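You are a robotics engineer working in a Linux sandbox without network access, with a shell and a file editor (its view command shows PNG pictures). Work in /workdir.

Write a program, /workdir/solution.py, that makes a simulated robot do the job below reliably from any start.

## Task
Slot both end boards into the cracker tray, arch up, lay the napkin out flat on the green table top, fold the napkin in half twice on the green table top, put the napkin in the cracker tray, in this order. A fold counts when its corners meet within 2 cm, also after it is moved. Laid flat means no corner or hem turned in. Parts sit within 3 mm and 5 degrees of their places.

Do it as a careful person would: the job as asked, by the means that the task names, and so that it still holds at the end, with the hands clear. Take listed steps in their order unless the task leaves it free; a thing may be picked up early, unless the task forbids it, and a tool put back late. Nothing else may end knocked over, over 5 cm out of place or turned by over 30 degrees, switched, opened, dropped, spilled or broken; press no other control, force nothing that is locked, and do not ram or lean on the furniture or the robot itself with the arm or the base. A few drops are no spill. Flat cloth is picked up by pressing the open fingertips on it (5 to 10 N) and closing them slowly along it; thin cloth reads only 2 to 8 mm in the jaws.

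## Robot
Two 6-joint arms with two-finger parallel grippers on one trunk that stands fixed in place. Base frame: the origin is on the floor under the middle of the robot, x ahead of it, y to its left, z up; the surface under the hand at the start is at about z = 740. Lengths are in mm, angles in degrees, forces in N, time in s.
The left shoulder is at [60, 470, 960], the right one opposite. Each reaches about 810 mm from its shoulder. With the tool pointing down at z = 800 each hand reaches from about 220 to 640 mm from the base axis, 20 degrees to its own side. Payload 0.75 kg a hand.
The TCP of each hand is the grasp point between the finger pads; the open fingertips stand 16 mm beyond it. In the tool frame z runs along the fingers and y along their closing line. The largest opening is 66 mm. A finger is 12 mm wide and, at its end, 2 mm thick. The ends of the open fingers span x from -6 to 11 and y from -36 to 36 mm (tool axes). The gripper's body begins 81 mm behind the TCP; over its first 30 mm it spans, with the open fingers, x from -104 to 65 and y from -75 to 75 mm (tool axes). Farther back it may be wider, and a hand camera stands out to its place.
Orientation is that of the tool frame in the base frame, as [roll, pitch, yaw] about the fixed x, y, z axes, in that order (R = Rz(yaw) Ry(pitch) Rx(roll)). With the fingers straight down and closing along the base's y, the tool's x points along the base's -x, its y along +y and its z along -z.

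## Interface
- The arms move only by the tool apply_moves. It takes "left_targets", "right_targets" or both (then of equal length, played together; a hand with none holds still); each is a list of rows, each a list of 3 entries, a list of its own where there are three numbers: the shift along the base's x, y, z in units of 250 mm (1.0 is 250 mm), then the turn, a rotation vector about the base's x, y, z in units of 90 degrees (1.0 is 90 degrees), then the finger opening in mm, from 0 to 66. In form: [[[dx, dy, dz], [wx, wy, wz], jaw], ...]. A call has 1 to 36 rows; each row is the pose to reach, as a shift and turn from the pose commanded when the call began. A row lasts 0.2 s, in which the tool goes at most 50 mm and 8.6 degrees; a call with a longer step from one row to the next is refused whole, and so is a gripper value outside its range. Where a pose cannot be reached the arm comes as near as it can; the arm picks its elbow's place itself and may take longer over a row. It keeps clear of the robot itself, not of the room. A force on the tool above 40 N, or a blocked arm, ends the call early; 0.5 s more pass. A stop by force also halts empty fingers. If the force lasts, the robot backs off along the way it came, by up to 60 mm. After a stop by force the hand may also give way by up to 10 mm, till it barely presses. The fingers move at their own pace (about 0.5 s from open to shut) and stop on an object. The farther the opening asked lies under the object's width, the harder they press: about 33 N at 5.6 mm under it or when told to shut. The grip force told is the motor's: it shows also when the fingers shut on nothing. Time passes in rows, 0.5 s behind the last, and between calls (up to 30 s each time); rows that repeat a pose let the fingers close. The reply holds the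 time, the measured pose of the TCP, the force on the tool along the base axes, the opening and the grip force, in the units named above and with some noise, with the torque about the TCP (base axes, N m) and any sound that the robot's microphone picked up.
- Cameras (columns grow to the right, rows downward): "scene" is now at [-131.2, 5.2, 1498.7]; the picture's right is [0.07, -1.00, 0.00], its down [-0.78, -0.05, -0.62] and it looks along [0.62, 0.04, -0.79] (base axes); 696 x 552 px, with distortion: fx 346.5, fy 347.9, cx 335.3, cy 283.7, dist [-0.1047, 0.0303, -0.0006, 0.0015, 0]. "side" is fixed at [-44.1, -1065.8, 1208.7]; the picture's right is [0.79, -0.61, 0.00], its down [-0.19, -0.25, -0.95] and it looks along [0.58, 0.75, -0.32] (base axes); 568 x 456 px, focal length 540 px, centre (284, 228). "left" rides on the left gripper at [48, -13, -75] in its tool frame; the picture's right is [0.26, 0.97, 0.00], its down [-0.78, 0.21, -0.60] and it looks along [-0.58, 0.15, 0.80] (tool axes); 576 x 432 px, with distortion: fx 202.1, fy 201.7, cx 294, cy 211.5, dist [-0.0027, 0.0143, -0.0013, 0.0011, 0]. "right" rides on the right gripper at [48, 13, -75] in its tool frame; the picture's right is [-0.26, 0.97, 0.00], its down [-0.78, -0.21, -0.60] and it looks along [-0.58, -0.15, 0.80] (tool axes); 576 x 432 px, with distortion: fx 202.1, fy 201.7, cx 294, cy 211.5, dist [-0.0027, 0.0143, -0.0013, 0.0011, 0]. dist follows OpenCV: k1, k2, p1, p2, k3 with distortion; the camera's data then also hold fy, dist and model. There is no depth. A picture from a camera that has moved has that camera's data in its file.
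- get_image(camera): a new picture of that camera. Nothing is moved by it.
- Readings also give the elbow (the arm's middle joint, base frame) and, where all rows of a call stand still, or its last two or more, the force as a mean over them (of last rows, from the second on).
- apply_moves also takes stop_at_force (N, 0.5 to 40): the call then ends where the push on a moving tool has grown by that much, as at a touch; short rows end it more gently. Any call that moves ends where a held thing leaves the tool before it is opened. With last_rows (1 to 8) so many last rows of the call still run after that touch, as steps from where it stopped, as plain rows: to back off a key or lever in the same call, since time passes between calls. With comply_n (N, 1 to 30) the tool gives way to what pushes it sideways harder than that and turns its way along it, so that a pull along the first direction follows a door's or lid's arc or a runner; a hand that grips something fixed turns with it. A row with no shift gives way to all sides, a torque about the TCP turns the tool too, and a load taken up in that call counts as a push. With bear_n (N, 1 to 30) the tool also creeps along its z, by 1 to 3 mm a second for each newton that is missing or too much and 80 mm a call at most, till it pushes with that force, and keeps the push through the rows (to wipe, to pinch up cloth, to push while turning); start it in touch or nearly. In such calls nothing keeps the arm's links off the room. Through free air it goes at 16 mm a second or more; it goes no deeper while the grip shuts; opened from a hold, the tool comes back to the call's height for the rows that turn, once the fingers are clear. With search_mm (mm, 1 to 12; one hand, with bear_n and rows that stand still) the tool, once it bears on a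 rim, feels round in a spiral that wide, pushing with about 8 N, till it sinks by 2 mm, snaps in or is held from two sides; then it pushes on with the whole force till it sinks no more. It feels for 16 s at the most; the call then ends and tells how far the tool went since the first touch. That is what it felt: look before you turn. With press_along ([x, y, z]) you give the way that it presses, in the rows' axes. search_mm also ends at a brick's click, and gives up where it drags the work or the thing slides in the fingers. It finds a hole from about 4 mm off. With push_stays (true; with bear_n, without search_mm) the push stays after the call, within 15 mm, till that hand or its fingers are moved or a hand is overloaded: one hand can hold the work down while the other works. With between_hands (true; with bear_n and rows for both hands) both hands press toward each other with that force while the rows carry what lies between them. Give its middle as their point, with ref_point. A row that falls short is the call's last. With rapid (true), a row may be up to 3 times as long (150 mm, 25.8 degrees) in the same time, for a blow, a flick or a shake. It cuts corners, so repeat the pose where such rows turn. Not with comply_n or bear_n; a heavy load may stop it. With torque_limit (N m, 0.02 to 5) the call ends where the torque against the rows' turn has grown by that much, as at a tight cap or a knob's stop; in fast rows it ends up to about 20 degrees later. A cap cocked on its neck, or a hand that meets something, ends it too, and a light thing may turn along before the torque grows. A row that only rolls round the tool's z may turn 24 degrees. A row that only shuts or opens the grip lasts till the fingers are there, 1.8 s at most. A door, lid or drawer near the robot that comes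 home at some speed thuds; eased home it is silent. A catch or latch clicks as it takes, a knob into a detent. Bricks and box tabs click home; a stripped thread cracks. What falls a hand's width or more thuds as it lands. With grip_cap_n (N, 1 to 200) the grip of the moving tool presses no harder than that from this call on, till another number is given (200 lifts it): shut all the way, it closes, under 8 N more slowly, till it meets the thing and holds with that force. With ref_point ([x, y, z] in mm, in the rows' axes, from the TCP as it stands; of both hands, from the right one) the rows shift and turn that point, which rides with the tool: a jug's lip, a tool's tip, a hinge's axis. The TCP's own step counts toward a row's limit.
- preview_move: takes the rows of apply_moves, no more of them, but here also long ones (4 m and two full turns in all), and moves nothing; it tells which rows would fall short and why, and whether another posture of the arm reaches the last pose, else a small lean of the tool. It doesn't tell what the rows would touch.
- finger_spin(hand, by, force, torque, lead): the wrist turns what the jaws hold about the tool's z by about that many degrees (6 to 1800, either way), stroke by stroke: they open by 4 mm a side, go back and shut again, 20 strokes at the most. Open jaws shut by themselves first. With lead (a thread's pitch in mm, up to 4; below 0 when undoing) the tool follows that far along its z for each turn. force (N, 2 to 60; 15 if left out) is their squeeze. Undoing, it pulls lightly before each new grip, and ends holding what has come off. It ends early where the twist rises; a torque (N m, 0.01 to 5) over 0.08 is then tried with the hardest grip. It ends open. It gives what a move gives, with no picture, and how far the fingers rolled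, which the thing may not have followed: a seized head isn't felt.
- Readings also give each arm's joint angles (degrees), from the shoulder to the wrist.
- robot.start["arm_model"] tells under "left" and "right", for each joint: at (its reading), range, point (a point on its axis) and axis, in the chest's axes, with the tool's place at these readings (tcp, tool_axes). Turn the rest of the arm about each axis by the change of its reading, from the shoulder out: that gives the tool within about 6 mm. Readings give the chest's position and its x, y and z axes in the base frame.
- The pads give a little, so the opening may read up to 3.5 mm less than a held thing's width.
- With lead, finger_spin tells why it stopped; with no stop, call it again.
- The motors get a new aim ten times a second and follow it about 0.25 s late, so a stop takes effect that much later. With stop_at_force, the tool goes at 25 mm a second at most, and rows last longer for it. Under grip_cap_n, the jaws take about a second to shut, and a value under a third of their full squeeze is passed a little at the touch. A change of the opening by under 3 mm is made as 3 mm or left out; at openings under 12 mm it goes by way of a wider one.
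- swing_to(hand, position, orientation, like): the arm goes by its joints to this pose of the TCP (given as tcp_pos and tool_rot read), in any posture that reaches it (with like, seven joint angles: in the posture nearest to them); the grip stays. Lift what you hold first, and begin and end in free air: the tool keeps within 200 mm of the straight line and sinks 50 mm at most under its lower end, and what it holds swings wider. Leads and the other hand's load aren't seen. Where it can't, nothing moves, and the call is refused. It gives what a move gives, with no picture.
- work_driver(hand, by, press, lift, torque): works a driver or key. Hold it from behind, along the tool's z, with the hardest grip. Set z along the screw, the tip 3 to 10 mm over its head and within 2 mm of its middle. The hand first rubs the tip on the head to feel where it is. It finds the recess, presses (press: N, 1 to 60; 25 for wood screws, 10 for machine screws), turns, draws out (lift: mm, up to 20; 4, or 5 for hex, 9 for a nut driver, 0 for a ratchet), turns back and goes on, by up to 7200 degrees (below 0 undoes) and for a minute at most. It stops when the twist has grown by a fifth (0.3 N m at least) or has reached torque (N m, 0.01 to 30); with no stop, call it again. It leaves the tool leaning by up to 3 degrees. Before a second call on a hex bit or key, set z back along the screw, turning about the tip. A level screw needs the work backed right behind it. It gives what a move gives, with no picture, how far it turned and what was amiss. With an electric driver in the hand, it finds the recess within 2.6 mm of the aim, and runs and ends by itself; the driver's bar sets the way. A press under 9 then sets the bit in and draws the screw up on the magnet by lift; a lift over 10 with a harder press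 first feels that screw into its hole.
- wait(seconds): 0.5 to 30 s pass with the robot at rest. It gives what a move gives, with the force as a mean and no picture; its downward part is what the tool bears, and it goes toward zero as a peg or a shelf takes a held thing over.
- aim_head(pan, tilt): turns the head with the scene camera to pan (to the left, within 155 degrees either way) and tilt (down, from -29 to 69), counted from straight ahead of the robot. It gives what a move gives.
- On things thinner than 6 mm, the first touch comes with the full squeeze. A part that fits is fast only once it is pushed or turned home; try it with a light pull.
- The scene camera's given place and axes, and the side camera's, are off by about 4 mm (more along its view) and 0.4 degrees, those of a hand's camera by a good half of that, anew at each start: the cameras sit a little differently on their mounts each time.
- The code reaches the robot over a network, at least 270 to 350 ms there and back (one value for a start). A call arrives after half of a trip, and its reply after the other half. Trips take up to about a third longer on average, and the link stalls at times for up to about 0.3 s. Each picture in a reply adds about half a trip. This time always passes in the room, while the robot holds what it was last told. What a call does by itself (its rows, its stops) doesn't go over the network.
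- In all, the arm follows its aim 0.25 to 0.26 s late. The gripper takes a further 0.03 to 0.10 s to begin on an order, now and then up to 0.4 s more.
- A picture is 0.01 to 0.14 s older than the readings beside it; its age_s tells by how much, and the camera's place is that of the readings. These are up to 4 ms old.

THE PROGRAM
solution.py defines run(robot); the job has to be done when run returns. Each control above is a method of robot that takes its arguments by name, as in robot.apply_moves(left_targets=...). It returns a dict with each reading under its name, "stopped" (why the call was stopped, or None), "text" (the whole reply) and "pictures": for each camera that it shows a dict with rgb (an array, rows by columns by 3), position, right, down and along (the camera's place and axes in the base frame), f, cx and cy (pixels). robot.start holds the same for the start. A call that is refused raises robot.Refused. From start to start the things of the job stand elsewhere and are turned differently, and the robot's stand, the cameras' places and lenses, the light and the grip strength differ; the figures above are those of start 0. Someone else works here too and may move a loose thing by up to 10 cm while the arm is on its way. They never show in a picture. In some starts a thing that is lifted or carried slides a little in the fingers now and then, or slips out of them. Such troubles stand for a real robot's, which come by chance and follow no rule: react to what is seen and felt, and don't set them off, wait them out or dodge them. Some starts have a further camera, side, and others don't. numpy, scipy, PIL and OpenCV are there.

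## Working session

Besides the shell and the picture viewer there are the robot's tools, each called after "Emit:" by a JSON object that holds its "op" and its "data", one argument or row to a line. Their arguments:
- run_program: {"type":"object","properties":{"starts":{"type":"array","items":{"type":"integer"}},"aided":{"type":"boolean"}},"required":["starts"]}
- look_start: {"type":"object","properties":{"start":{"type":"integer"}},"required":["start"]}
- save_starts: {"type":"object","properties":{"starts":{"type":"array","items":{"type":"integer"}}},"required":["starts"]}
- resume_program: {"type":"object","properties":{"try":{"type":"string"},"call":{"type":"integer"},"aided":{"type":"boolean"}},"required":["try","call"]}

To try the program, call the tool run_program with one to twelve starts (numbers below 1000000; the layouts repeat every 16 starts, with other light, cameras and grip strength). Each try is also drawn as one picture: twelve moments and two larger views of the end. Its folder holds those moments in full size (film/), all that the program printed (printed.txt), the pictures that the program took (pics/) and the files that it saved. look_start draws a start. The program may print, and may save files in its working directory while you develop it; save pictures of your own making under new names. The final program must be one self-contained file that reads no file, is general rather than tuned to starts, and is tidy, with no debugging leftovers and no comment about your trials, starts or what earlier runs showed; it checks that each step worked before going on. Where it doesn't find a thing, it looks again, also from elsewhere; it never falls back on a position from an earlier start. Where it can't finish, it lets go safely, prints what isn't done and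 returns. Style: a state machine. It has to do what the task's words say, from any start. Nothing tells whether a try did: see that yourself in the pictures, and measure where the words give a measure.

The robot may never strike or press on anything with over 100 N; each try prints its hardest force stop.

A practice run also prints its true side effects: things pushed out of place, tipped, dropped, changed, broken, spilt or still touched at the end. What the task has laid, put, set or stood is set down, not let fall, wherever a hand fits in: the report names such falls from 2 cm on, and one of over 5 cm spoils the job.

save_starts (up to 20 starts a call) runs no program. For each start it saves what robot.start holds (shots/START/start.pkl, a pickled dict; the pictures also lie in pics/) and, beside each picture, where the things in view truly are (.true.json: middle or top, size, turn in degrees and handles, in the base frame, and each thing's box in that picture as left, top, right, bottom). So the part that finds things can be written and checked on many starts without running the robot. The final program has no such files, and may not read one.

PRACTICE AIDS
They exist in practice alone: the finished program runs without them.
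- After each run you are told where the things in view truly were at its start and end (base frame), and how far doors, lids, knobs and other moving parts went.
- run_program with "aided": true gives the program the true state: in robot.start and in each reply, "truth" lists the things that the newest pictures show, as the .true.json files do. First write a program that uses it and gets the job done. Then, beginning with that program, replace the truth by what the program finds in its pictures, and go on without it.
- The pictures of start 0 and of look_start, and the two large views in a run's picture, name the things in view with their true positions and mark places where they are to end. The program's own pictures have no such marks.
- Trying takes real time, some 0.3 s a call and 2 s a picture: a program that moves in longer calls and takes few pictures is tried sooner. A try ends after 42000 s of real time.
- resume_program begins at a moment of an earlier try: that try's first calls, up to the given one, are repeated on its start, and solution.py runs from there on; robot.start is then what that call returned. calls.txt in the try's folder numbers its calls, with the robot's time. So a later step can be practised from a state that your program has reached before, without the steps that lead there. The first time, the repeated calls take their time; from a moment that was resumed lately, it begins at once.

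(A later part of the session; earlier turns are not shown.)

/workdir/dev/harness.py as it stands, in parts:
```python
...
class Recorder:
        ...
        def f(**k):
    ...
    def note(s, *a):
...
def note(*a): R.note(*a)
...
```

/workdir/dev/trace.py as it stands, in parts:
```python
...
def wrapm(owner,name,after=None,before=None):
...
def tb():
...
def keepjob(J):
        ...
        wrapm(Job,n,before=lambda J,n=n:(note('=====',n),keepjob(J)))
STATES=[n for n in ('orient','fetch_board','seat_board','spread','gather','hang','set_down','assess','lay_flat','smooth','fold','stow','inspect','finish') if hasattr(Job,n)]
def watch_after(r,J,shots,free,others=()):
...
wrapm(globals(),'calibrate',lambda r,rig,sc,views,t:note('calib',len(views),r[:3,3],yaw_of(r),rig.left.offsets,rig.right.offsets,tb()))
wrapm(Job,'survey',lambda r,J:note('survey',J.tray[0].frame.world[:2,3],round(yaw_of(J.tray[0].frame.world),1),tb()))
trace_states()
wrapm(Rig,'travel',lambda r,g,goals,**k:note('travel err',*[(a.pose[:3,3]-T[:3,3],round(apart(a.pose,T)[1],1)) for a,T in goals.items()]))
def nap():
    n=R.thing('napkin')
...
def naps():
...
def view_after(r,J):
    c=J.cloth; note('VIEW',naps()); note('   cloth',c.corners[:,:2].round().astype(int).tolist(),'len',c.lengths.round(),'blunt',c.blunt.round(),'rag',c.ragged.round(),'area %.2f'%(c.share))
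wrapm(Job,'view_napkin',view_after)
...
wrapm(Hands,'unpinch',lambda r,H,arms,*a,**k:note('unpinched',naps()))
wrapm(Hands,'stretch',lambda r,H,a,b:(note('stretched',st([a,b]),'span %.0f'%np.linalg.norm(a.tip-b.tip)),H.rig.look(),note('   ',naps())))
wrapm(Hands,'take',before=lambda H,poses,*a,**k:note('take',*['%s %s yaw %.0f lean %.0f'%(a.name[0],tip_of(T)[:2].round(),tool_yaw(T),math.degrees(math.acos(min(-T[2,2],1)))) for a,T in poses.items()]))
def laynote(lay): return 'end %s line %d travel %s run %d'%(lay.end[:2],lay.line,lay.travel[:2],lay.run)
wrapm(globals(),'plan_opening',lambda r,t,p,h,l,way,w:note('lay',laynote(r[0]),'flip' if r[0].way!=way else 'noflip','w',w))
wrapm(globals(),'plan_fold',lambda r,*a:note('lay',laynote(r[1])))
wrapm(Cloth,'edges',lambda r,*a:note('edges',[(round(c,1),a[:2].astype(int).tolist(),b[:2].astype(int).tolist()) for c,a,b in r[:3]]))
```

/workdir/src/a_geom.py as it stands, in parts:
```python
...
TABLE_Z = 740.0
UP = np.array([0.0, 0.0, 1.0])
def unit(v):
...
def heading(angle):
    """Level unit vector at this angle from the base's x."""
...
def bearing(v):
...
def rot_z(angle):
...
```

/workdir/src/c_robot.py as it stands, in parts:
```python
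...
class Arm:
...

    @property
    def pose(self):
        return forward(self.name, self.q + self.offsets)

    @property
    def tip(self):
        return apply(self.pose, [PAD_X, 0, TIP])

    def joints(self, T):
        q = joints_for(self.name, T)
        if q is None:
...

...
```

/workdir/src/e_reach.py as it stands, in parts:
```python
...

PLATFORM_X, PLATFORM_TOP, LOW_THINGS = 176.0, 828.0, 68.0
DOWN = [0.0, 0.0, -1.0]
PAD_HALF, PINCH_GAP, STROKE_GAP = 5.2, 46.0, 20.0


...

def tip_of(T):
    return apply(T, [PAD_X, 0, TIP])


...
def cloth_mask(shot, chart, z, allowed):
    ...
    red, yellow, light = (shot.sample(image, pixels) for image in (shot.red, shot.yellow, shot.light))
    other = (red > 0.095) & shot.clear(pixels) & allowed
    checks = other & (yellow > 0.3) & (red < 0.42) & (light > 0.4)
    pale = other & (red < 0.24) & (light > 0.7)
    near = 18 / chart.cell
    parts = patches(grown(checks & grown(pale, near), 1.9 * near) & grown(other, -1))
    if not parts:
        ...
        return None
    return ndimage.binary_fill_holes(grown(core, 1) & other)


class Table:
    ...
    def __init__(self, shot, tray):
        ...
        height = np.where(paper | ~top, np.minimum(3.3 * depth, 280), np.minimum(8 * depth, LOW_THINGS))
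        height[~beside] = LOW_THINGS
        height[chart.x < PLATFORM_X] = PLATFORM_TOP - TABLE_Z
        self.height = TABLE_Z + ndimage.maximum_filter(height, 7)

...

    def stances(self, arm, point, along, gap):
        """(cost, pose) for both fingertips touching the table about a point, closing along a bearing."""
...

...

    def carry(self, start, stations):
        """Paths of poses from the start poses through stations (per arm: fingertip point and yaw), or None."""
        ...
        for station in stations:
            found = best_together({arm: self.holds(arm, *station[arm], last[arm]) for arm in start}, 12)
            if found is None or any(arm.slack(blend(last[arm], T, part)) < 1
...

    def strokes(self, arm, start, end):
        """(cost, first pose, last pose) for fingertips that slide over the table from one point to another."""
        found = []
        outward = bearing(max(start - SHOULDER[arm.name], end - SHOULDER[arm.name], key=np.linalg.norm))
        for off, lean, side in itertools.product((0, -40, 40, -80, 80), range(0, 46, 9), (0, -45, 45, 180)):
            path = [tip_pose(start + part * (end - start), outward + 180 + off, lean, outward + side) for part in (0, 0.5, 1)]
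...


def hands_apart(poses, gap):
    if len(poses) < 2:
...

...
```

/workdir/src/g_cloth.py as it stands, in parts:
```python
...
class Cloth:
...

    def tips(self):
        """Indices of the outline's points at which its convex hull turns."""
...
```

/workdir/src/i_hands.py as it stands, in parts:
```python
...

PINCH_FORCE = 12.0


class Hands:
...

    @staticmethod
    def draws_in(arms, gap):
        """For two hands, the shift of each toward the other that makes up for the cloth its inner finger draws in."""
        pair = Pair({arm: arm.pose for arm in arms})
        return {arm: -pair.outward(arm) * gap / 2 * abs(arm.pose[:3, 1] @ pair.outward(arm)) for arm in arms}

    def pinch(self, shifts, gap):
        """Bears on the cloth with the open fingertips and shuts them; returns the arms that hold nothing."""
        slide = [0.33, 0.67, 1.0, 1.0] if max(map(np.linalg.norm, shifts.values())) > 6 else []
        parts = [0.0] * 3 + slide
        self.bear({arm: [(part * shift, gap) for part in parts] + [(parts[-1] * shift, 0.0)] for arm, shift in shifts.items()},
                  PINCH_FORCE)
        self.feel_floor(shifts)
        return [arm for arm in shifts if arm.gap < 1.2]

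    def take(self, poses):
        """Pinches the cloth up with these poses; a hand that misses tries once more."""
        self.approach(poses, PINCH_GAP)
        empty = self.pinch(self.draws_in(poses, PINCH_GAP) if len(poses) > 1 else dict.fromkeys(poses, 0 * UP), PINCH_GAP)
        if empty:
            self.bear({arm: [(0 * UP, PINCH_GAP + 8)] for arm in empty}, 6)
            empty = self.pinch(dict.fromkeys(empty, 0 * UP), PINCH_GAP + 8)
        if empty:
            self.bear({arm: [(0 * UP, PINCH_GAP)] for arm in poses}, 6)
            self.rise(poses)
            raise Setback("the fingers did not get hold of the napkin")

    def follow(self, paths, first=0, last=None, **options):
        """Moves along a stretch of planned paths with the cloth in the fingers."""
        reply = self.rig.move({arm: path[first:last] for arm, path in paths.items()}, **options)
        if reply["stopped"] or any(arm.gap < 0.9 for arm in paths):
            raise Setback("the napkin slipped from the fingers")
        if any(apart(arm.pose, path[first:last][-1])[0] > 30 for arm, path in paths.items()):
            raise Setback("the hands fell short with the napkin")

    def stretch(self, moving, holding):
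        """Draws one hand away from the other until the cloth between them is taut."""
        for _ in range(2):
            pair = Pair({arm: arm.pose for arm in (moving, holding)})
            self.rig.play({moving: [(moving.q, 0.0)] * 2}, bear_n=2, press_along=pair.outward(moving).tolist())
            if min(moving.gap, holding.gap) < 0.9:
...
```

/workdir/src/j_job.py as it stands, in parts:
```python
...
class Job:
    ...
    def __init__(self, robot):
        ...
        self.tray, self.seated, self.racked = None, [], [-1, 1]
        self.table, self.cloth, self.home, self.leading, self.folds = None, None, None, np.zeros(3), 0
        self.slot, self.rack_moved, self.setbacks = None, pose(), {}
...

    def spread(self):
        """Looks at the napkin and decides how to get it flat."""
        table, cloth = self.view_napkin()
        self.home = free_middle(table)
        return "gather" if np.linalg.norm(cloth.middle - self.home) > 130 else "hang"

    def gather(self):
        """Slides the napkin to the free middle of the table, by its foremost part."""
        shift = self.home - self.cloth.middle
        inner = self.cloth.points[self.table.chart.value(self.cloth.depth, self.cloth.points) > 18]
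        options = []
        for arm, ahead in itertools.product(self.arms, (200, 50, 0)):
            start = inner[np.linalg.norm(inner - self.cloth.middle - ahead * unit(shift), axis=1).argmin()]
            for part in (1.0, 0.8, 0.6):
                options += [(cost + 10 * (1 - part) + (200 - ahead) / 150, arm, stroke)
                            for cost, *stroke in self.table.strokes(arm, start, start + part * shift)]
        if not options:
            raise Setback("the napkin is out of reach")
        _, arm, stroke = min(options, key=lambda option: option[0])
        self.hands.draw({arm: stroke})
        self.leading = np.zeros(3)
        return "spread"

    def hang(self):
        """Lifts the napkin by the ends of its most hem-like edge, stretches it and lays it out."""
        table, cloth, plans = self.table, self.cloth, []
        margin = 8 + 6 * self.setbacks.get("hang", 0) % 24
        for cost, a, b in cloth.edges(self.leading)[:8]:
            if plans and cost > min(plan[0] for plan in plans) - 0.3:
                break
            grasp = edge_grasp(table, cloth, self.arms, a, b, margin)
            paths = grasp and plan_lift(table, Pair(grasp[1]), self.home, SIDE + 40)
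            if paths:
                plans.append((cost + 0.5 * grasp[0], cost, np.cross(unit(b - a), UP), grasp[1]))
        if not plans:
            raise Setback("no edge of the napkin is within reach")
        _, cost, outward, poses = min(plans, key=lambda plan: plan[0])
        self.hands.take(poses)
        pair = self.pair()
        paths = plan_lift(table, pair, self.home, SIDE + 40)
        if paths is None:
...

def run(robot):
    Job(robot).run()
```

View /workdir/v/a.png

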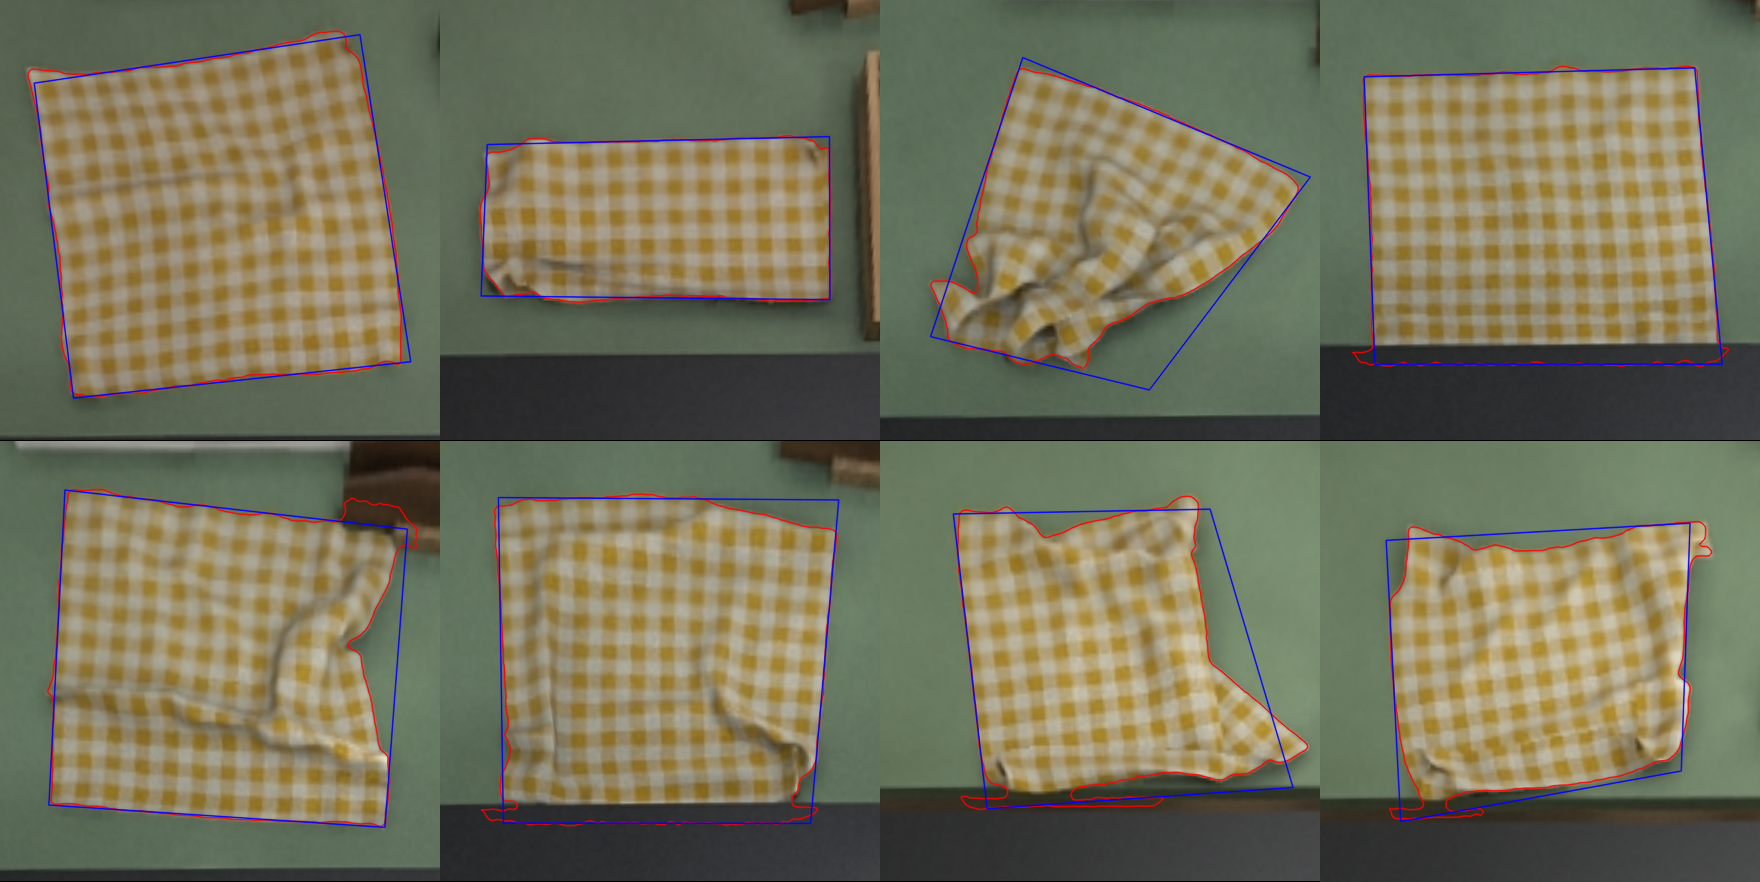

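```bash
cd /workdir; python3 - <<'E'
p='/workdir/src/e_reach.py'; s=open(p).read()
s=s.replace('''PLATFORM_X, PLATFORM_TOP, LOW_THINGS = 176.0, 828.0, 68.0
DOWN = [0.0, 0.0, -1.0]
PAD_HALF, PINCH_GAP, STROKE_GAP = 5.2, 46.0, 20.0
''','''PLATFORM_X, PLATFORM_TOP, NEAREST_TOUCH, LOW_THINGS = 176.0, 828.0, 230.0, 68.0
DOWN = [0.0, 0.0, -1.0]
PINCH_GAP, STROKE_GAP = 46.0, 12.0
''')
s=s.replace('''def tip_of(T):''','''def touch_pose(point, yaw, lean, toward, gap):
    """Like tool_pose, for the lowest part of the fingertips."""
    rotation = tool_pose((0, 0, 0), yaw, lean, toward)[:3, :3]
    ends = box([-1.0, 9.4], [-gap / 2, gap / 2], [TIP]) @ rotation.T
    return pose(point - ends[ends[:, 2] < ends[:, 2].min() + 0.3].mean(axis=0), rotation)


def tip_of(T):''')
s=s.replace("other = (red > 0.095) & shot.clear(pixels) & allowed","other = (red > 0.095) & (red < 0.42) & (light * np.exp(red) > 0.8) & shot.clear(pixels) & allowed")
s=s.replace("checks = other & (yellow > 0.3) & (red < 0.42) & (light > 0.4)","checks = other & (yellow > 0.3)")
s=s.replace("    parts = patches(grown(checks & grown(pale, near), 1.9 * near) & grown(other, -1))","    other = grown(grown(other, 2), -2)\n    parts = patches(grown(checks & grown(pale, near), 1.9 * near) & grown(other, -2))")
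s=s.replace("ndimage.binary_fill_holes(grown(core, 1) & other)","ndimage.binary_fill_holes(grown(core, 3) & other)")
s=s.replace('''        height[~beside] = LOW_THINGS
''','''        height[~beside] = LOW_THINGS
        height[chart.polygon(apply(tray, box([-112, 112], [-107, 107], [0])))] = TRAY_FLOOR
''')
a=s.index("    def stances("); b=s.index("    def carry(")
s=s[:a]+'''    def bears(self, arm, T, gap):
        """The arm's slack for setting the fingertips down in this pose; below 0 if it cannot."""
        if tip_of(T)[0] < max(NEAREST_TOUCH, self.near + 4):
            return -1.0
        slack = min(arm.slack(T), arm.slack(shifted(T, UP * 45))) - 3
        return slack if slack < 0 or self.admits(T, gap) else -1.0

    def stances(self, arm, point, along, slide=(0.0, 0.0, 0.0)):
        """(cost, pose) for both open fingertips on the table about a point, closing along a bearing."""
        found = []
        for yaw, lean in itertools.product((along + 90, along - 90), range(-40, 41, 5)):
            T = touch_pose(np.array([point[0], point[1], TABLE_Z]), yaw, lean, yaw, PINCH_GAP)
            slack = self.bears(arm, T, PINCH_GAP)
            if slack > 0 and arm.slack(shifted(T, slide)) > 3:
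                roll = max(abs(arm.joints(T)[5]) - 100, 0) / 50
                found.append(((lean / 25) ** 2 + max(11 - slack, 0) / 6 + roll ** 2, T))
        return found

    def holds(self, arm, point, yaw, last, twist):
        """(cost, pose) for the shut fingertips at a point in the air, coming from the last pose."""
        found, outward = [], bearing(np.asarray(point) - SHOULDER[arm.name])
        roll, low = arm.joints(last)[5], point[2] < TABLE_Z + 25
        leans = [(0, 0, 0)] + [(0, lean, outward + side) for lean in range(8, 81, 8)
                               for side in (0, -35, 35, -70, 70, -120, 120, 180) if abs(side) < 60 or lean < 40]
        leans += [(off, lean, yaw + off + side) for lean in range(6, 49, 6) for side in (0, 180)
                  for off in ({0, -twist, twist, -twist / 2, twist / 2} if low else (0,))]
        for off, lean, toward in leans:
            T = tip_pose(point, yaw + off, lean, toward)
            slack = arm.slack(T)
            if slack > 4 and abs(arm.joints(T)[5] - roll) < 120 and self.admits(T, PINCH_GAP if low else 12):
                found.append((lean / 30 + abs(off) / 40 + apart(T, last)[1] / 60 + max(14 - slack, 0) / 4
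                              + 2 * (low and askew(T)), T))
        return found

'''+s[b:]
s=s.replace('''    def carry(self, start, stations):''','''    def carry(self, start, stations, twist=0.0):''')
s=s.replace("self.holds(arm, *station[arm], last[arm])","self.holds(arm, *station[arm], last[arm], twist)")
a=s.index("        for off, lean, side in itertools.product((0, -40"); b=s.index("def hands_apart")
s=s[:a]+'''        for off, lean, side in itertools.product((0, -40, 40, -80, 80), range(0, 55, 9), (0, -45, 45, 180)):
            first = touch_pose(start, outward + 180 + off, lean, outward + side, STROKE_GAP)
            slack = self.bears(arm, shifted(first, end - start), STROKE_GAP) if lean or not side else -1.0
            for part in (0, 0.5):
                slack = slack if slack < 0 else min(slack, self.bears(arm, shifted(first, part * (end - start)), STROKE_GAP))
            if slack > 0:
                found.append(((lean / 25) ** 2 + (off / 90) ** 2 + max(11 - slack, 0) / 6, first))
        return found


def askew(T, limit=0.01):
    """Whether one fingertip is higher than the other."""
    return abs(T[2, 1]) > limit


'''+s[b:]
s=s.replace('"""(cost, first pose, last pose) for fingertips','"""(cost, first pose) for fingertips')
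open(p,'w').write(s)
E
cat > src/h_plans.py <<'E'


# ---------------------------------------------------------------- plans for the napkin

HEM_INSET, CORNER_INSET = 10.0, 15.0
WHOLE_HANG, HALF_HANG, STACK_HANG = SIDE - 27, SIDE / 2 - 20, 165.0
USUAL_SPAN, WIDEST_SPAN = 210.0, 260.0


class Lay:
    """A way to lay down cloth that hangs from the hands: they come down while they draw it along the table."""

    def __init__(self, end, line, way, run):
        self.end, self.line, self.way, self.run = np.array([end[0], end[1], TABLE_Z]), line, way, run
        self.across, self.travel = heading(line), heading(line + 90 * way)

    def rectangle(self, width, length):
        """Points round the patch of table that reaches back from the hands' last place."""
        u, v = np.meshgrid(np.linspace(-length, 0, 13), np.linspace(-width / 2, width / 2, 13))
        rim = (np.abs(v) == width / 2) | (u == 0) | (u == -length)
        return self.end + u[rim, None] * self.travel + v[rim, None] * self.across

    def course(self, length, last):
        """Places of the point between the hands, from hanging free to this height over the table."""
        first, low = np.array([self.run, length + 18]), np.array([max(self.run - 1.3 * length - 20, 10), last + 7])
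        marks = [first + part * (low - first) for part in (0, 0.3, 0.65, 1)] + [(0, last)]
        return [self.end - back * self.travel + UP * height for back, height in marks]


class Pair:
    """Two hands that hold cloth between them, and how each is turned to the line from right to left."""

    def __init__(self, poses):
        self.poses = poses
        left, right = (tip_of(T) for _, T in sorted(poses.items(), key=lambda item: item[0].name))
        self.middle, self.line, self.span = (left + right) / 2, bearing(left - right), np.linalg.norm((left - right)[:2])

    def station(self, middle, line=None):
        swing = 0.0 if line is None else wrap(line - self.line)
        half = heading(self.line + swing) * self.span / 2
        return {arm: (middle + (half if arm.name == "left" else -half) + UP * arm.floor, tool_yaw(T) + swing)
                for arm, T in self.poses.items()}

    def outward(self, arm):
        return heading(self.line) * (1 if arm.name == "left" else -1)


def strain(lay, span, height):
    """A cost that grows as the hands get toward the end of their reach in a lay."""
    cost = 0.0
    for middle, easy in ((lay.end, 640), (lay.end - lay.run * lay.travel, 770 - 0.15 * height)):
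        for name, sign in (("left", 0.5), ("right", -0.5)):
            cost += (max(math.dist((middle + sign * span * lay.across)[:2], SHOULDER[name][:2]) - easy, 0) / 35) ** 2
    return cost


def lays(table, width, length, lines, ways, runs, overhang):
    """(cost, lay) of the lays that leave cloth of this size on the free table; overhang is the mm that cost 1."""
    ends = np.stack(np.meshgrid(np.arange(230, 700, 10.0), np.arange(-130, 300, 12.0), [0.0]), axis=-1).reshape(-1, 1, 3)
    front = max(table.near, NEAREST_TOUCH - 12)
    for line, way in itertools.product(lines, ways):
        shape = Lay((0, 0), line, way, 0)
        near, over = table.crowding(ends + shape.rectangle(width, length), 12, front + 8)
        costs = near / 6 + over / overhang + table.crowding(ends + shape.rectangle(width, 1), 0, front + 20)[1]
        swept = [table.crowding(ends + shape.rectangle(width, run), 4, PLATFORM_X + 22) for run in runs]
        swept = np.array([(near + over) / 10 + (max(runs) - run) / 35 for (near, over), run in zip(swept, runs)])
        costs = costs + swept.min(axis=0)
        for k in np.flatnonzero(costs < costs.min() + 6):
            yield costs[k], Lay(ends[k, 0], line, way, runs[swept[:, k].argmin()])


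def best_lay(table, pair, ranked, length, last, outlook=lambda lay: 0.0, lift=True, twist=0.0):
    """The best (cost, lay, paths) of the first few (cost, lay) that are unlike each other; outlook adds a cost."""
    plans, tried = [], []
    for cost, lay in sorted(ranked, key=lambda item: item[0]):
        if len(tried) >= 30 or plans and (len(tried) >= 8 or min(plan[0] for plan in plans) < cost + 0.6):
            break
        if any(np.linalg.norm(lay.end - other.end) + 100 * np.linalg.norm(lay.travel - other.travel) < 22 for other in tried):
            continue
        tried.append(lay)
        ahead, course = outlook(lay), lay.course(length, last)
        top = np.array([pair.middle[0], pair.middle[1], course[0][2]])
        stations = [pair.station(pair.middle + UP * 30), pair.station(top)] if lift else []
        stations.append(pair.station((top + course[0]) / 2 + UP * 15, pair.line + wrap(lay.line - pair.line) / 2))
        stations += [pair.station(place, lay.line) for place in course]
        paths = ahead < np.inf and table.carry(pair.poses, stations, twist)
        if paths:
            plans.append((cost + ahead + 0.7 * sum(askew(path[-1]) for path in paths.values()), lay, paths))
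    return min(plans, key=lambda plan: plan[0], default=None)


def free_middle(table):
    """The middle of the place where the napkin has most room to lie open within both arms' reach."""
    def cost(item):
        return item[0] + (np.linalg.norm(item[1].end - [400 + SIDE / 2, 50, TABLE_Z]) / 50) ** 2

    lay = min(lays(table, SIDE + 20, SIDE, [90], [-1], [SIDE], 6), key=cost)[1]
    return lay.end - SIDE / 2 * lay.travel


def openings(table, home, way, span):
    """(cost, lay) of the lays that spread the whole napkin, toward the robot (way 1) or away from it."""
    return [(cost + (np.linalg.norm(lay.end - (SIDE / 2 - 14) * lay.travel - home) / 45) ** 2
             + ((lay.line - 90) / 25) ** 2 + strain(lay, span, WHOLE_HANG), lay)
            for cost, lay in lays(table, SIDE + 10, SIDE - 14, (70, 80, 90, 100, 110), [way], (350, 370, 395), 15)]


def plan_opening(table, pair, home, way):
    """(lay, paths) that lay hanging cloth out open, in this way if it can be."""
    for way in (way, -way):
        plan = best_lay(table, pair, openings(table, home, way, pair.span), WHOLE_HANG, 3, lift=False, twist=36)
        if plan:
            return plan[1:]
    raise Setback("there is no room to lay the napkin out")


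def plan_lift(table, pair, home, height):
    """Paths that lift held cloth off the table, with the hands side by side over its free middle; or None."""
    top = np.array([min(home[0], 420), min(home[1], 90), TABLE_Z + height])
    swing = wrap(90 - pair.line)
    return table.carry(pair.poses, [pair.station(pair.middle + UP * 30)] + [
        pair.station(pair.middle + (top - pair.middle) * [part ** 2, part ** 2, part], pair.line + swing * part ** 2)
        for part in (0.45, 0.75, 1.0)])


def edge_grasps(table, cloth, arms, a, b, margin):
    """(cost, poses) to pinch the cloth at both ends of a stretch of its outline, for either order of the hands."""
    ends, found = [], []
    for tip, along in ((a, unit(b - a)), (b, unit(a - b))):
        spots = [(cloth.spot(tip, bearing(along) + skew, PINCH_GAP, margin), skew) for skew in (0, -22, 22, -45, 45, 90)]
        ends.append((tip, along, [(spot, skew) for spot, skew in spots if spot is not None]))
    for order in (ends, ends[::-1]):
        if order[0][1][1] < 0.3:
            found.append(best_together({arm: [
                (0.5 * cost + (abs(skew) / 35) ** 1.5 + max(np.linalg.norm(spot - tip) - 44, 0) / 15, T) for spot, skew in spots
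                for cost, T in table.stances(arm, spot, bearing(along) + skew, along * PINCH_GAP / 2)]
                for arm, (tip, along, spots) in zip(arms, order)}, PINCH_GAP))
    return [grasp for grasp in found if grasp and Pair(grasp[1]).span > 110]


def plan_hang(table, cloth, arms, home, leading, margin):
    """(poses, way to lay, whether it looks like a whole hem) for the best edge to lift the napkin by; or None."""
    lay_cost = {way: min(cost for cost, _ in openings(table, home, way, USUAL_SPAN)) for way in (1, -1)}
    plans = []
    for cost, a, b in cloth.edges(leading)[:8]:
        if plans and cost > min(plan[0] for plan in plans) - 0.3:
            break
        for effort, poses in edge_grasps(table, cloth, arms, a, b, margin):
            pair = Pair(poses)
            way = 1 if np.cross(b - a, UP) @ heading(pair.line + 90) > 0 else -1
            if plan_lift(table, pair, home, SIDE + 40):
                plans.append((cost + 0.4 * effort + 0.15 * (lay_cost[way] - min(lay_cost.values())), poses, way, cost < 2))
    return min(plans, key=lambda plan: plan[0])[1:] if plans else None


def plan_drag(table, cloth, arms, goal):
    """{arm: (first pose, shift)} for a stroke that slides the napkin toward a goal by its foremost part; or None."""
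    shift, options = goal - cloth.middle, []
    inner = cloth.points[table.chart.value(cloth.depth, cloth.points) > 16]
    for arm, ahead in itertools.product(arms, (200, 50, 0) if len(inner) else ()):
        start = inner[np.linalg.norm(inner - cloth.middle - ahead * unit(shift), axis=1).argmin()]
        for part in (1.0, 0.8, 0.6):
            found = table.strokes(arm, start, start + part * shift)
            options += [(cost + 10 * (1 - part) + (200 - ahead) / 150, {arm: (T, part * shift)}) for cost, T in found]
            if found:
                break
    return min(options, key=lambda option: option[0])[1] if options else None


def hem_pull(table, cloth, arms, hem):
    """(cost, strokes) that pull a hem straight and out to where it belongs, or None."""
    a, b, c, d = np.roll(cloth.corners, -hem, axis=0)
    peaks, along = np.roll(cloth.peaks, -hem, axis=0)[:2], unit(b - a + c - d)
    outward = np.cross(along, UP)
    starts = [cloth.spot(peak, 0, 0, 13) for peak in peaks]
    goals = (c + d) / 2 + SIDE * outward + np.outer([-1, 1], along) * (SIDE / 2 + 3)
    least = np.max((peaks - goals) @ outward)
    for extra in (28, 18, 8, -4, -20, -40):
        ends = goals + outward * max(extra, least)
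        shifts, found = ends - peaks, []
        if table.at(table.berth, ends).min() < 4 or ends[:, 0].min() < table.near + 4:
            continue
        for order in ([0, 1], [1, 0]):
            if unit(starts[order[0]] - starts[order[1]])[1] > -0.3:
                choice = best_together({arm: table.strokes(arm, starts[k], starts[k] + shifts[k])
                                        for arm, k in zip(arms, order)}, STROKE_GAP)
                if choice:
                    found.append((choice[0] + (28 - extra) / 4, {arm: (choice[1][arm], shifts[k]) for arm, k in zip(arms, order)}))
        if found:
            return min(found, key=lambda option: option[0])
    return None


def plan_smoothing(table, cloth, arms, pulled):
    """(strokes, outward direction) for the hem that most needs pulling, given the directions pulled so far; or None."""
    plans = []
    for hem in range(4):
        a, b, c, d = np.roll(cloth.peaks, -hem, axis=0)
        outward = unit(a + b - c - d)
        need = (1.5 * max(SIDE - math.dist(a, b), 0) + cloth.ragged[hem] + 0.4 * abs(cloth.skew)
                + 0.5 * (max(SIDE - math.dist(a, d), 0) + max(SIDE - math.dist(b, c), 0)))
        pull = hem_pull(table, cloth, arms, hem)
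        if pull:
            plans.append((pull[0] - need * 0.35 ** sum(outward @ old > 0.7 for old in pulled), pull[1], outward))
    return min(plans, key=lambda plan: plan[0])[1:] if plans else None


def fold_grasp(table, arms, ends, skews=(0, -12, 12, -24, 24)):
    """The best (cost, poses) to pinch a fold line at the two hems where it ends, or None."""
    found = []
    for order in (ends, ends[::-1]):
        inward = unit(order[1] - order[0])
        if inward[1] < 0.3:
            found.append(best_together({arm: [(cost + (skew / 15) ** 2, T) for skew in skews for cost, T in table.stances(
                arm, end + sign * inward * (HEM_INSET + PINCH_GAP / 2 * math.sin(math.radians(abs(skew)))),
                bearing(inward) + 90 + skew)] for arm, end, sign in zip(arms, order, (1, -1))}, PINCH_GAP))
    return min((f for f in found if f), key=lambda f: f[0], default=None)


def stack_grasps(table, arm, corner, inward):
    """(cost, pose) to pinch the folded napkin at the corner where its four corners lie."""
    found = []
    for skew in (0, -22, 22, -45, 45, 90):
        depth = math.sqrt(2) * (CORNER_INSET + PINCH_GAP / 2 * math.cos(math.radians(45 - abs(skew))))
        point = corner + inward * depth - heading(bearing(inward) + 90) * (0 if skew in (0, 90) else -np.sign(skew) * 12)
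        found += [(cost + abs(skew) / 25, T) for cost, T in table.stances(arm, point, bearing(inward) + skew)]
    return sorted(found, key=lambda option: option[0])


def plan_fold(table, arms, corners, open_side):
    """(grasp poses, lay, paths) that halve the napkin; open_side is where the hems of a first fold lie, or None."""
    middles, second = (corners + np.roll(corners, -1, axis=0)) / 2, open_side is not None
    choices = sorted((middles[[0, 2]], middles[[1, 3]]), key=lambda ends: np.linalg.norm(ends[0] - ends[1]))
    grasps = [grasp for grasp in (fold_grasp(table, arms, ends) for ends in choices[:1 if second else 2]) if grasp]
    for _, poses in sorted(grasps, key=lambda grasp: grasp[0]):
        pair = Pair(poses)

        def outlook(lay):
            if second:
                side = lay.across * np.sign(open_side @ heading(pair.line))
                grasps = stack_grasps(table, arms[1], lay.end - HALF_HANG * lay.travel + side * SIDE / 4, unit(lay.travel - side))
                return 0.4 * grasps[0][0] if grasps else np.inf
            grasp = fold_grasp(table, arms, np.array([lay.end + 8 * lay.travel, lay.end - HALF_HANG * lay.travel]), (0,))
            return 0.4 * grasp[0] if grasp else np.inf

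        lines = pair.line + (np.arange(-45, 46, 15) if second else np.arange(-90, 91, 10))
        goal = np.array([400, 20, TABLE_Z] if second else [430, 75, TABLE_Z])
        ranked = [(cost + (np.linalg.norm(lay.end - 70 * lay.travel - goal) / 60) ** 2 + strain(lay, pair.span, HALF_HANG)
                   + (wrap(lay.line - pair.line) / 50) ** 2 + (0 if second else (wrap(lay.line - 90) / 30) ** 2), lay)
                  for cost, lay in lays(table, pair.span + 20, HALF_HANG + 8, lines, (1, -1), (200, 225, 250), 1)]
        plan = best_lay(table, pair, ranked, HALF_HANG, 6, outlook)
        if plan:
            return poses, plan[1], plan[2]
    raise Setback("there is no way to fold the napkin where it lies")


def plan_stowing(table, arm, corner, inward, tray):
    """(grasp pose, paths) that carry the folded napkin by a corner and lay it along a diagonal of the tray."""
    plans, high = [], TABLE_Z + LOW_THINGS + STACK_HANG + 50
    for cost, T in stack_grasps(table, arm, corner, inward)[:12:3]:
        start = tip_of(T)
        for diagonal in yaw_of(tray) + np.array([45, 135, 225, 315]):
            end = tray[:3, 3] + heading(diagonal) * (SIDE / 2 / math.sqrt(2) - math.dist(corner, start) - PINCH_GAP / 2 + 8)
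            course = [place + UP * (TRAY_FLOOR + arm.floor)
                      for place in Lay(end, diagonal - 90, 1, STACK_HANG + 20).course(STACK_HANG, 6)]
            over = np.array([course[0][0], course[0][1], high])
            top = np.array([start[0], start[1], high]) + inward * 60
            swing = wrap(diagonal + 180 - bearing(inward))
            for swing in (swing, swing - 360 * np.sign(swing))[:1 + (abs(swing) > 120)]:
                marks = [(start + UP * 30, 0), (top, 0)] + [(top + part * (over - top), part) for part in (0.33, 0.67, 1)]
                paths = table.carry({arm: T}, [{arm: (place, tool_yaw(T) + part * swing)}
                                               for place, part in marks + [(place, 1) for place in course]], 20)
                if paths:
                    last = paths[arm][-1]
                    plans.append((cost + abs(swing) / 120 + 8 * (1 + last[2, 2]) + 2 * askew(last), T, paths))
    if not plans:
        raise Setback("there is no way to take the napkin to the tray")
    return min(plans, key=lambda plan: plan[0])[1:]
E
python3 - <<'E'
p='/workdir/src/i_hands.py'; s=open(p).read()
a=s.index("    @staticmethod\n    def draws_in"); 
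s=s[:a]+'''    @staticmethod
    def draws_in(arms, gap):
        """For two hands, the shift of each toward the other that makes up for the cloth its inner finger draws in."""
        if len(arms) < 2:
            return dict.fromkeys(arms, 0 * UP)
        pair = Pair({arm: arm.pose for arm in arms})
        return {arm: -pair.outward(arm) * gap / 2 * abs(arm.pose[:3, 1] @ pair.outward(arm)) for arm in arms}

    def pinch(self, shifts, gap):
        """Bears on the cloth with the open fingertips and shuts them; returns the arms that hold nothing."""
        slide = [0.33, 0.67, 1.0, 1.0] if max(map(np.linalg.norm, shifts.values())) > 6 else []
        parts = [0.0] * 3 + slide
        self.bear({arm: [(part * shift, gap) for part in parts] + [(parts[-1] * shift, 0.0)] for arm, shift in shifts.items()},
                  PINCH_FORCE)
        if any(arm.gap > THICKEST_CLOTH for arm in shifts):
            self.bear({arm: [(0 * UP, 0.0)] for arm in shifts}, PINCH_FORCE)
        self.feel_floor(shifts)
        return [arm for arm in shifts if not holds_cloth(arm)]

    def take(self, poses):
        """Pinches the cloth up with these poses; a hand that misses tries once more."""
        self.approach(poses, PINCH_GAP)
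        empty = self.pinch(self.draws_in(poses, PINCH_GAP), PINCH_GAP)
        if empty:
            self.bear({arm: [(0 * UP, PINCH_GAP + 8)] for arm in empty}, 6)
            empty = self.pinch(dict.fromkeys(empty, 0 * UP), PINCH_GAP + 8)
        if empty:
            self.unpinch(poses)
            raise Setback("the fingers did not get hold of the napkin")

    def follow(self, paths, first=0, last=None, **options):
        """Moves along a stretch of planned paths with the cloth in the fingers."""
        reply = self.rig.move({arm: path[first:last] for arm, path in paths.items()}, **options)
        if not all(map(holds_cloth, paths)):
            raise Setback("the napkin slipped from the fingers")
        if reply["stopped"] or any(apart(arm.pose, path[first:last][-1])[0] > 40 for arm, path in paths.items()):
            raise Setback("the hands fell short with the napkin")

    def lift(self, paths, last=None):
        self.follow(paths, 0, 1, speed=80)
        self.follow(paths, 1, last, speed=130, hold=2)

    def lay(self, paths, lift=True):
        """Takes cloth to the start of its lay, lets it come to rest and lays it down."""
        if lift:
            self.lift(paths, -4)
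        else:
            self.follow(paths, 0, -4, speed=130, hold=2)
        self.follow(paths, -4, None, speed=110)

    def stretch(self, moving, holding):
        """Draws one hand away from the other until the cloth between them is taut."""
        pair = Pair({arm: arm.pose for arm in (moving, holding)})
        outward = pair.outward(moving)
        if pair.span < WIDEST_SPAN - 15:
            self.rig.move({moving: [shifted(moving.pose, outward * step) for step in (-8, 3)]}, speed=50, hold=1)
            self.rig.move({moving: shifted(moving.pose, outward * (WIDEST_SPAN - pair.span))}, speed=25, stop_at_force=5)
        if not (holds_cloth(moving) and holds_cloth(holding)):
            raise Setback("the napkin slipped from the fingers")

    def rise(self, arms, sweep=(0.0, 0.0, 0.0)):
        self.rig.move({arm: [arm.nearest(shifted(arm.pose, np.add(sweep, UP * height))) for height in (6, 70)]
                       for arm in arms}, speed=110)

    def release(self, arms, sweep=(0.0, 0.0, 0.0)):
        """Opens the fingers a little and draws them off the cloth."""
        self.rig.grip(arms, 16.0)
        self.rise(arms, sweep)

    def unpinch(self, arms):
        """Opens the fingers on the table, so that they smooth out what they had drawn up, and draws them apart."""
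        shifts = self.draws_in(arms, PINCH_GAP + 6)
        self.bear({arm: [(0 * UP, 0.0)] * 2 + [(0 * UP, PINCH_GAP)] + [(-part * shift, PINCH_GAP) for part in (0.3, 0.6, 1, 1)]
                   for arm, shift in shifts.items()}, 5)
        self.rise(arms)

    def draw(self, strokes):
        """Sets the fingertips on the cloth and slides it along the table: for each arm a first pose and a shift."""
        self.approach({arm: first for arm, (first, _) in strokes.items()}, STROKE_GAP)
        self.bear({arm: [(0 * UP, STROKE_GAP)] * 2 for arm in strokes}, 4)
        self.rig.move({arm: shifted(arm.pose, shift) for arm, (_, shift) in strokes.items()},
                      speed=100, hold=1, bear_n=4, press_along=DOWN)
        self.rise(strokes)
'''
s=s.replace('''PINCH_FORCE = 12.0
''','''PINCH_FORCE, THINNEST_CLOTH, THICKEST_CLOTH = 12.0, 1.0, 16.0


def holds_cloth(arm):
    return arm.jaw == 0 and THINNEST_CLOTH < arm.gap <= THICKEST_CLOTH
''')
open(p,'w').write(s)

p='/workdir/src/j_job.py'; s=open(p).read()
a=s.index("    def spread(self):"); b=s.index("def run(robot)")
s=s[:a]+'''    def spread(self):
        """Looks at the napkin and decides how to get it flat."""
        table, cloth = self.view_napkin()
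        self.home, self.open_sides = free_middle(table), []
        if cloth.flaws(table.near) < 1 + 0.15 * len(self.pulled):
            return "fold"
        if cloth.nearly_open and len(self.pulled) < 3:
            return "smooth"
        self.goal = self.home
        return "drag" if np.linalg.norm(cloth.middle - self.home) > 130 else "hang"

    def drag(self):
        """Slides the napkin over the table by its foremost part, which also loosens a heap."""
        strokes = plan_drag(self.table, self.cloth, self.arms, self.goal)
        if strokes is None:
            raise Setback("the napkin is out of reach")
        self.hands.draw(strokes)
        self.leading = np.zeros(3)
        return "spread"

    def hang(self):
        """Lifts the napkin by the ends of its most hem-like edge, stretches it and lays it out."""
        margin = CORNER_INSET + 5 * self.setbacks.get("hang", 0) % 15
        plan = plan_hang(self.table, self.cloth, self.arms, self.home, self.leading, margin)
        if plan is None:
            self.goal = self.home + [0, 220, 0]
            return "drag"
        poses, way, hem = plan
        self.hands.take(poses)
        paths = plan_lift(self.table, self.pair(), self.home, SIDE + 40)
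        if paths is None:
            raise Setback("the napkin cannot be lifted")
        self.hands.lift(paths)
        if not hem:
            self.hands.stretch(self.left, self.right)
        lay, paths = plan_opening(self.table, self.pair(), self.home, way)
        self.hands.lay(paths, lift=False)
        self.hands.unpinch(self.arms)
        self.leading, self.pulled = lay.travel, []
        return "spread"

    def smooth(self):
        """Pulls the hem straight that needs it most, with the fingertips on its two corners."""
        plan = plan_smoothing(self.table, self.cloth, self.arms, self.pulled)
        if plan is None:
            return "hang"
        self.hands.draw(plan[0])
        self.pulled.append(plan[1])
        return "spread"

    def set_down(self):
        """Lays what the hands still hold of the napkin on the free middle of the table."""
        holding = [arm for arm in self.arms if holds_cloth(arm)]
        if holding and max(arm.tip[2] for arm in holding) > TABLE_Z + 70:
            self.park(*(arm for arm in self.arms if arm not in holding))
            middle, paths = np.mean([arm.tip for arm in holding], axis=0), None
            for reach in (1.0, 0.5, 0.0):
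                first, last = self.home + [90 * reach, 0, middle[2] - TABLE_Z], self.home + [-110 * reach, 0, 10]
                paths = paths or self.table.carry({arm: arm.pose for arm in holding}, [
                    {arm: (arm.tip + first + part * (last - first) - middle, tool_yaw(arm.pose)) for arm in holding}
                    for part in (0.0, 0.5, 1.0)])
            self.rig.move(paths or {arm: arm.nearest(shifted(arm.pose, UP * (TABLE_Z + 70 - middle[2]))) for arm in holding},
                          speed=110)
        low = [arm for arm in self.arms if arm in holding or arm.tip[2] < TABLE_Z + 30]
        if low:
            self.hands.release(low)
        return "spread"

    def pair(self):
        return Pair({arm: arm.pose for arm in self.arms})

    def fold(self):
        """Pinches the napkin's middle line at both ends, lifts it and lays the doubled cloth down."""
        open_side = self.open_sides[0] if self.open_sides else None
        poses, lay, paths = plan_fold(self.table, self.arms, self.cloth.corners, open_side)
        self.hands.take(poses)
        self.hands.lay(paths)
        self.hands.release(self.arms, 14 * lay.travel)
        self.open_sides = [rot_z(lay.line - Pair(poses).line) @ side for side in self.open_sides] + [-lay.travel]
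        return "check_fold"

    def check_fold(self):
        self.view_napkin()
        return "fold" if len(self.open_sides) < 2 else "stow"

    def stow(self):
        """Carries the folded napkin by the corner where its four corners lie, and lays it in the tray."""
        cloth = self.cloth
        k = np.argmax(cloth.corners @ sum(self.open_sides))
        T, paths = plan_stowing(self.table, self.right, cloth.corners[k], unit(cloth.corners[k - 2] - cloth.corners[k]),
                                self.tray[0].frame.world)
        self.hands.take({self.right: T})
        self.hands.lay(paths)
        self.hands.unpinch([self.right])
        return "inspect"

    def inspect(self):
        self.park(*self.arms)
        self.survey()
        return "done"


'''+s[b:]
s=s.replace("self.table, self.cloth, self.home, self.leading, self.folds = None, None, None, np.zeros(3), 0","self.table, self.cloth, self.home, self.goal = None, None, None, None\n        self.leading, self.pulled, self.open_sides = np.zeros(3), [], []")
open(p,'w').write(s)

p='/workdir/src/g_cloth.py'; s=open(p).read()
s=s.replace('''    def tips(self):''','''    @property
    def nearly_open(self):
        return self.share > 0.8 and self.lengths.min() > 260 and self.blunt.max() < 45

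    def flaws(self, front):
        """How far the napkin is from lying flat and square behind this front line; under 1 it does."""
        return max((SIDE - self.lengths.min()) / 8, self.blunt.max() / 10, self.ragged.max() / 8, abs(self.skew) / 14,
                   (1 - self.share) / 0.03, (front + 8 - self.outline[:, 0].min()) / 4)

    def tips(self):''')
open(p,'w').write(s)

p='/workdir/dev/trace.py'; s=open(p).read()
s=s.replace("'spread','gather','hang','set_down','assess','lay_flat','smooth','fold','stow','inspect','finish'","'spread','drag','hang','set_down','smooth','fold','check_fold','stow','inspect','finish'")
s=s.replace("'area %.2f'%(c.share))","'area %.2f skew %.0f flaws %.1f'%(c.share,c.skew,c.flaws(J.table.near)))")
s=s.replace("lambda r,t,p,h,l,way,w:note('lay',laynote(r[0]),'flip' if r[0].way!=way else 'noflip','w',w)","lambda r,t,p,h,way:note('lay',laynote(r[0]),'FLIP' if r[0].way!=way else '',posenote({a:P[-1] for a,P in r[1].items()}))")
s=s.replace("wrapm(Hands,'take',before=lambda H,poses,*a,**k:note('take',*['%s %s yaw %.0f lean %.0f'%(a.name[0],tip_of(T)[:2].round(),tool_yaw(T),math.degrees(math.acos(min(-T[2,2],1)))) for a,T in poses.items()]))",
"""def posenote(poses): return ' '.join('%s %s yaw %.0f lean %.0f%s'%(a.name[0],tip_of(T)[:2].round(),tool_yaw(T),math.degrees(math.acos(min(-T[2,2],1))),' askew'*bool(askew(T))) for a,T in poses.items())
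wrapm(Hands,'take',before=lambda H,poses,*a,**k:note('take',posenote(poses)))
wrapm(Hands,'draw',before=lambda H,S:note('stroke',*['%s by %s'%(posenote({a:T}),d[:2].round()) for a,(T,d) in S.items()]))""")
s=s.replace("(round(c,1),a[:2]","(round(float(c),1),a[:2]")
s=s.replace("wrapm(Job,'survey',lambda r,J:note('survey',J.tray[0].frame.world[:2,3],round(yaw_of(J.tray[0].frame.world),1),tb()))\n","")
s=s.replace("wrapm(Rig,'travel',lambda r,g,goals,**k:note('travel err',*[(a.pose[:3,3]-T[:3,3],round(apart(a.pose,T)[1],1)) for a,T in goals.items()]))\n","")
s=s.replace(",H.rig.look(),note('   ',naps())))",",H.rig.look()))")
s+="wrapm(Job,'inspect',lambda r,J:note('END',naps(),tb()))\n"
open(p,'w').write(s)
E
cat > dev/e15.py <<'E'
def experiment(R):
    J=Job(R); J.orient(); state='spread'; hangs=0; seq=''
    for k in range(60):
        if state=='hang':
            hangs+=1
            if hangs>3: break
        if state=='done' or sum(J.setbacks.values())>3: break
        seq+={'spread':'','check_fold':'','set_down':'!','smooth':'m','stow':'T'}.get(state,state[0])
        try: state=getattr(J,state)()
        except Setback as e:
            J.setbacks[state]=J.setbacks.get(state,0)+1; state='set_down'
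    keepjob(J); print(seq,naps()[-60:])
E
./build.sh dev/trace.py dev/e15.py; cd dev; time python3 dry.py 008_start9/pics/068 013_start9/pics/128; cat /tmp/dry/dev.txt | cut -c1-220 | head -50
```

```text
2106 solution.py
hhh unseen
calls 45 sim 126 real 9
45 lines; []
mm!mhmm!mhmm!mhmm unseen
calls 135 sim 310 real 51
123 lines; ['[18 t39 r8] SETBACK in view_napkin the left arm did not arrive', '[18 t39 r8] SETBACK in spread the left arm did not arrive', '[55 t127 r24] SETBACK in view_napkin the left arm did not arrive', '[55 t127 r24] SETBACK in spread the left arm did not arrive']
[1 t0 r0] ===== spread
[3 t4 r1] VIEW unseen
[3 t4 r1]    cloth [[289, -65], [614, -15], [567, 309], [254, 270]] len [329. 328. 315. 337.] blunt [10. 15.  4.  5.] rag [ 8. 13.  5.  4.] area 0.98 skew 6 flaws 1.8
[3 t4 r1] ===== smooth
[3 t4 r5] stroke l [266. 265.] yaw 175 lean 9 askew by [-35.  -1.] r [305. -42.] yaw -120 lean 0 by [-21.  -9.]
[9 t16 r5] drawn unseen
[9 t16 r5] ===== spread
[11 t21 r5] VIEW unseen
[11 t21 r5]    cloth [[289, -65], [614, -15], [567, 309], [254, 270]] len [329. 328. 315. 337.] blunt [10. 15.  4.  5.] rag [ 8. 13.  5.  4.] area 0.98 skew 6 flaws 1.8
[11 t21 r5] ===== smooth
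[11 t21 r8] stroke l [604.  11.] yaw 140 lean 45 by [  5. -10.] r [305. -42.] yaw -120 lean 0 by [1. 0.]
[17 t33 r8] drawn unseen
[17 t33 r8] ===== spread
[18 t39 r8] SETBACK in view_napkin the left arm did not arrive
[18 t39 r8] SETBACK in spread the left arm did not arrive
[18 t39 r8] ===== set_down
[18 t39 r8] ===== spread
[20 t41 r9] VIEW unseen
[20 t41 r9]    cloth [[289, -65], [614, -15], [567, 309], [254, 270]] len [329. 328. 315. 337.] blunt [10. 15.  4.  5.] rag [ 8. 13.  5.  4.] area 0.98 skew 6 flaws 1.8
[20 t41 r9] ===== smooth
[20 t41 r12] stroke l [266. 265.] yaw 175 lean 9 askew by [-35.  -1.] r [305. -42.] yaw -120 lean 0 by [-21.  -9.]
[26 t53 r12] drawn unseen
[26 t53 r12] ===== spread
[28 t59 r13] VIEW unseen
[28 t59 r13]    cloth [[289, -65], [614, -15], [567, 309], [254, 270]] len [329. 328. 315. 337.] blunt [10. 15.  4.  5.] rag [ 8. 13.  5.  4.] area 0.98 skew 6 flaws 1.8
[28 t59 r13] ===== hang
[28 t59 r14] edges [(0.9, [260, 272], [286, -54]), (1.0, [580, 312], [260, 272]), (1.7, [255, 240], [286, -54])]
[28 t59 r14] take l [274. 235.] yaw -175 lean 0 r [305. -16.] yaw -175 lean 0
[32 t69 r14] pinch l tip [281. 206. 746.] F [0. 0. 0.] gap 2.0 fl 4.0 r tip [303.  11. 748.] F [0. 0. 0.] gap 2.0 fl 4.0 unseen
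[33 t70 r14] follow l tip [284. 204. 789.] F [0. 0. 0.] gap 2.0 fl 4.0 r tip [306.  14. 798.] F [0. 0. 0.] gap 2.0 fl 4.0 unseen
[34 t74 r14] follow l tip [ 390.  195. 1110.] F [0. 0. 0.] gap 2.0 fl 4.0 r tip [ 390.  -28. 1115.] F [0. 0. 0.] gap 2.0 fl 4.0 unseen
[34 t74 r15] lay end [240.  86.] line 90 travel [-1.  0.] run 395  l [240. 198.] yaw 178 lean 0 r [240. -26.] yaw 178 lean 0
[35 t77 r15] follow l tip [ 636.  198. 1073.] F [0. 0. 0.] gap 2.0 fl 4.0 r tip [ 638.  -23. 1058.] F [0. 0. 0.] gap 2.0 fl 4.0 unseen
[36 t83 r15] follow l tip [238. 194. 732.] F [0. 0. 0.] gap 2.0 fl 4.0 r tip [237. -19. 731.] F [0. 0. 0.] gap 2.0 fl 4.0 unseen
[38 t87 r15] unpinched unseen
[38 t87 r15] ===== spread
[40 t92 r16] VIEW unseen
[40 t92 r16]    cloth [[289, -65], [614, -15], [567, 309], [254, 270]] len [329. 328. 315. 337.] blunt [10. 15.  4.  5.] rag [ 8. 13.  5.  4.] area 0.98 skew 6 flaws 1.8
[40 t92 r16] ===== smooth
[40 t92 r19] stroke l [266. 265.] yaw 175 lean 9 askew by [-35.  -1.] r [305. -42.] yaw -120 lean 0 by [-21.  -9.]
[46 t104 r19] drawn unseen
[46 t104 r19] ===== spread
[48 t110 r20] VIEW unseen
[48 t110 r20]    cloth [[289, -65], [614, -15], [567, 309], [254, 270]] len [329. 328. 315. 337.] blunt [10. 15.  4.  5.] rag [ 8. 13.  5.  4.] area 0.98 skew 6 flaws 1.8
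[48 t110 r20] ===== smooth
[48 t110 r24] stroke l [604.  11.] yaw 140 lean 45 by [  5. -10.] r [305. -42.] yaw -120 lean 0 by [1. 0.]
[54 t122 r24] drawn unseen
[54 t122 r24] ===== spread
[55 t127 r24] SETBACK in view_napkin the left arm did not arrive
[55 t127 r24] SETBACK in spread the left arm did not arrive
real	1m3.710s
user	0m57.590s
sys	0m1.009s
```

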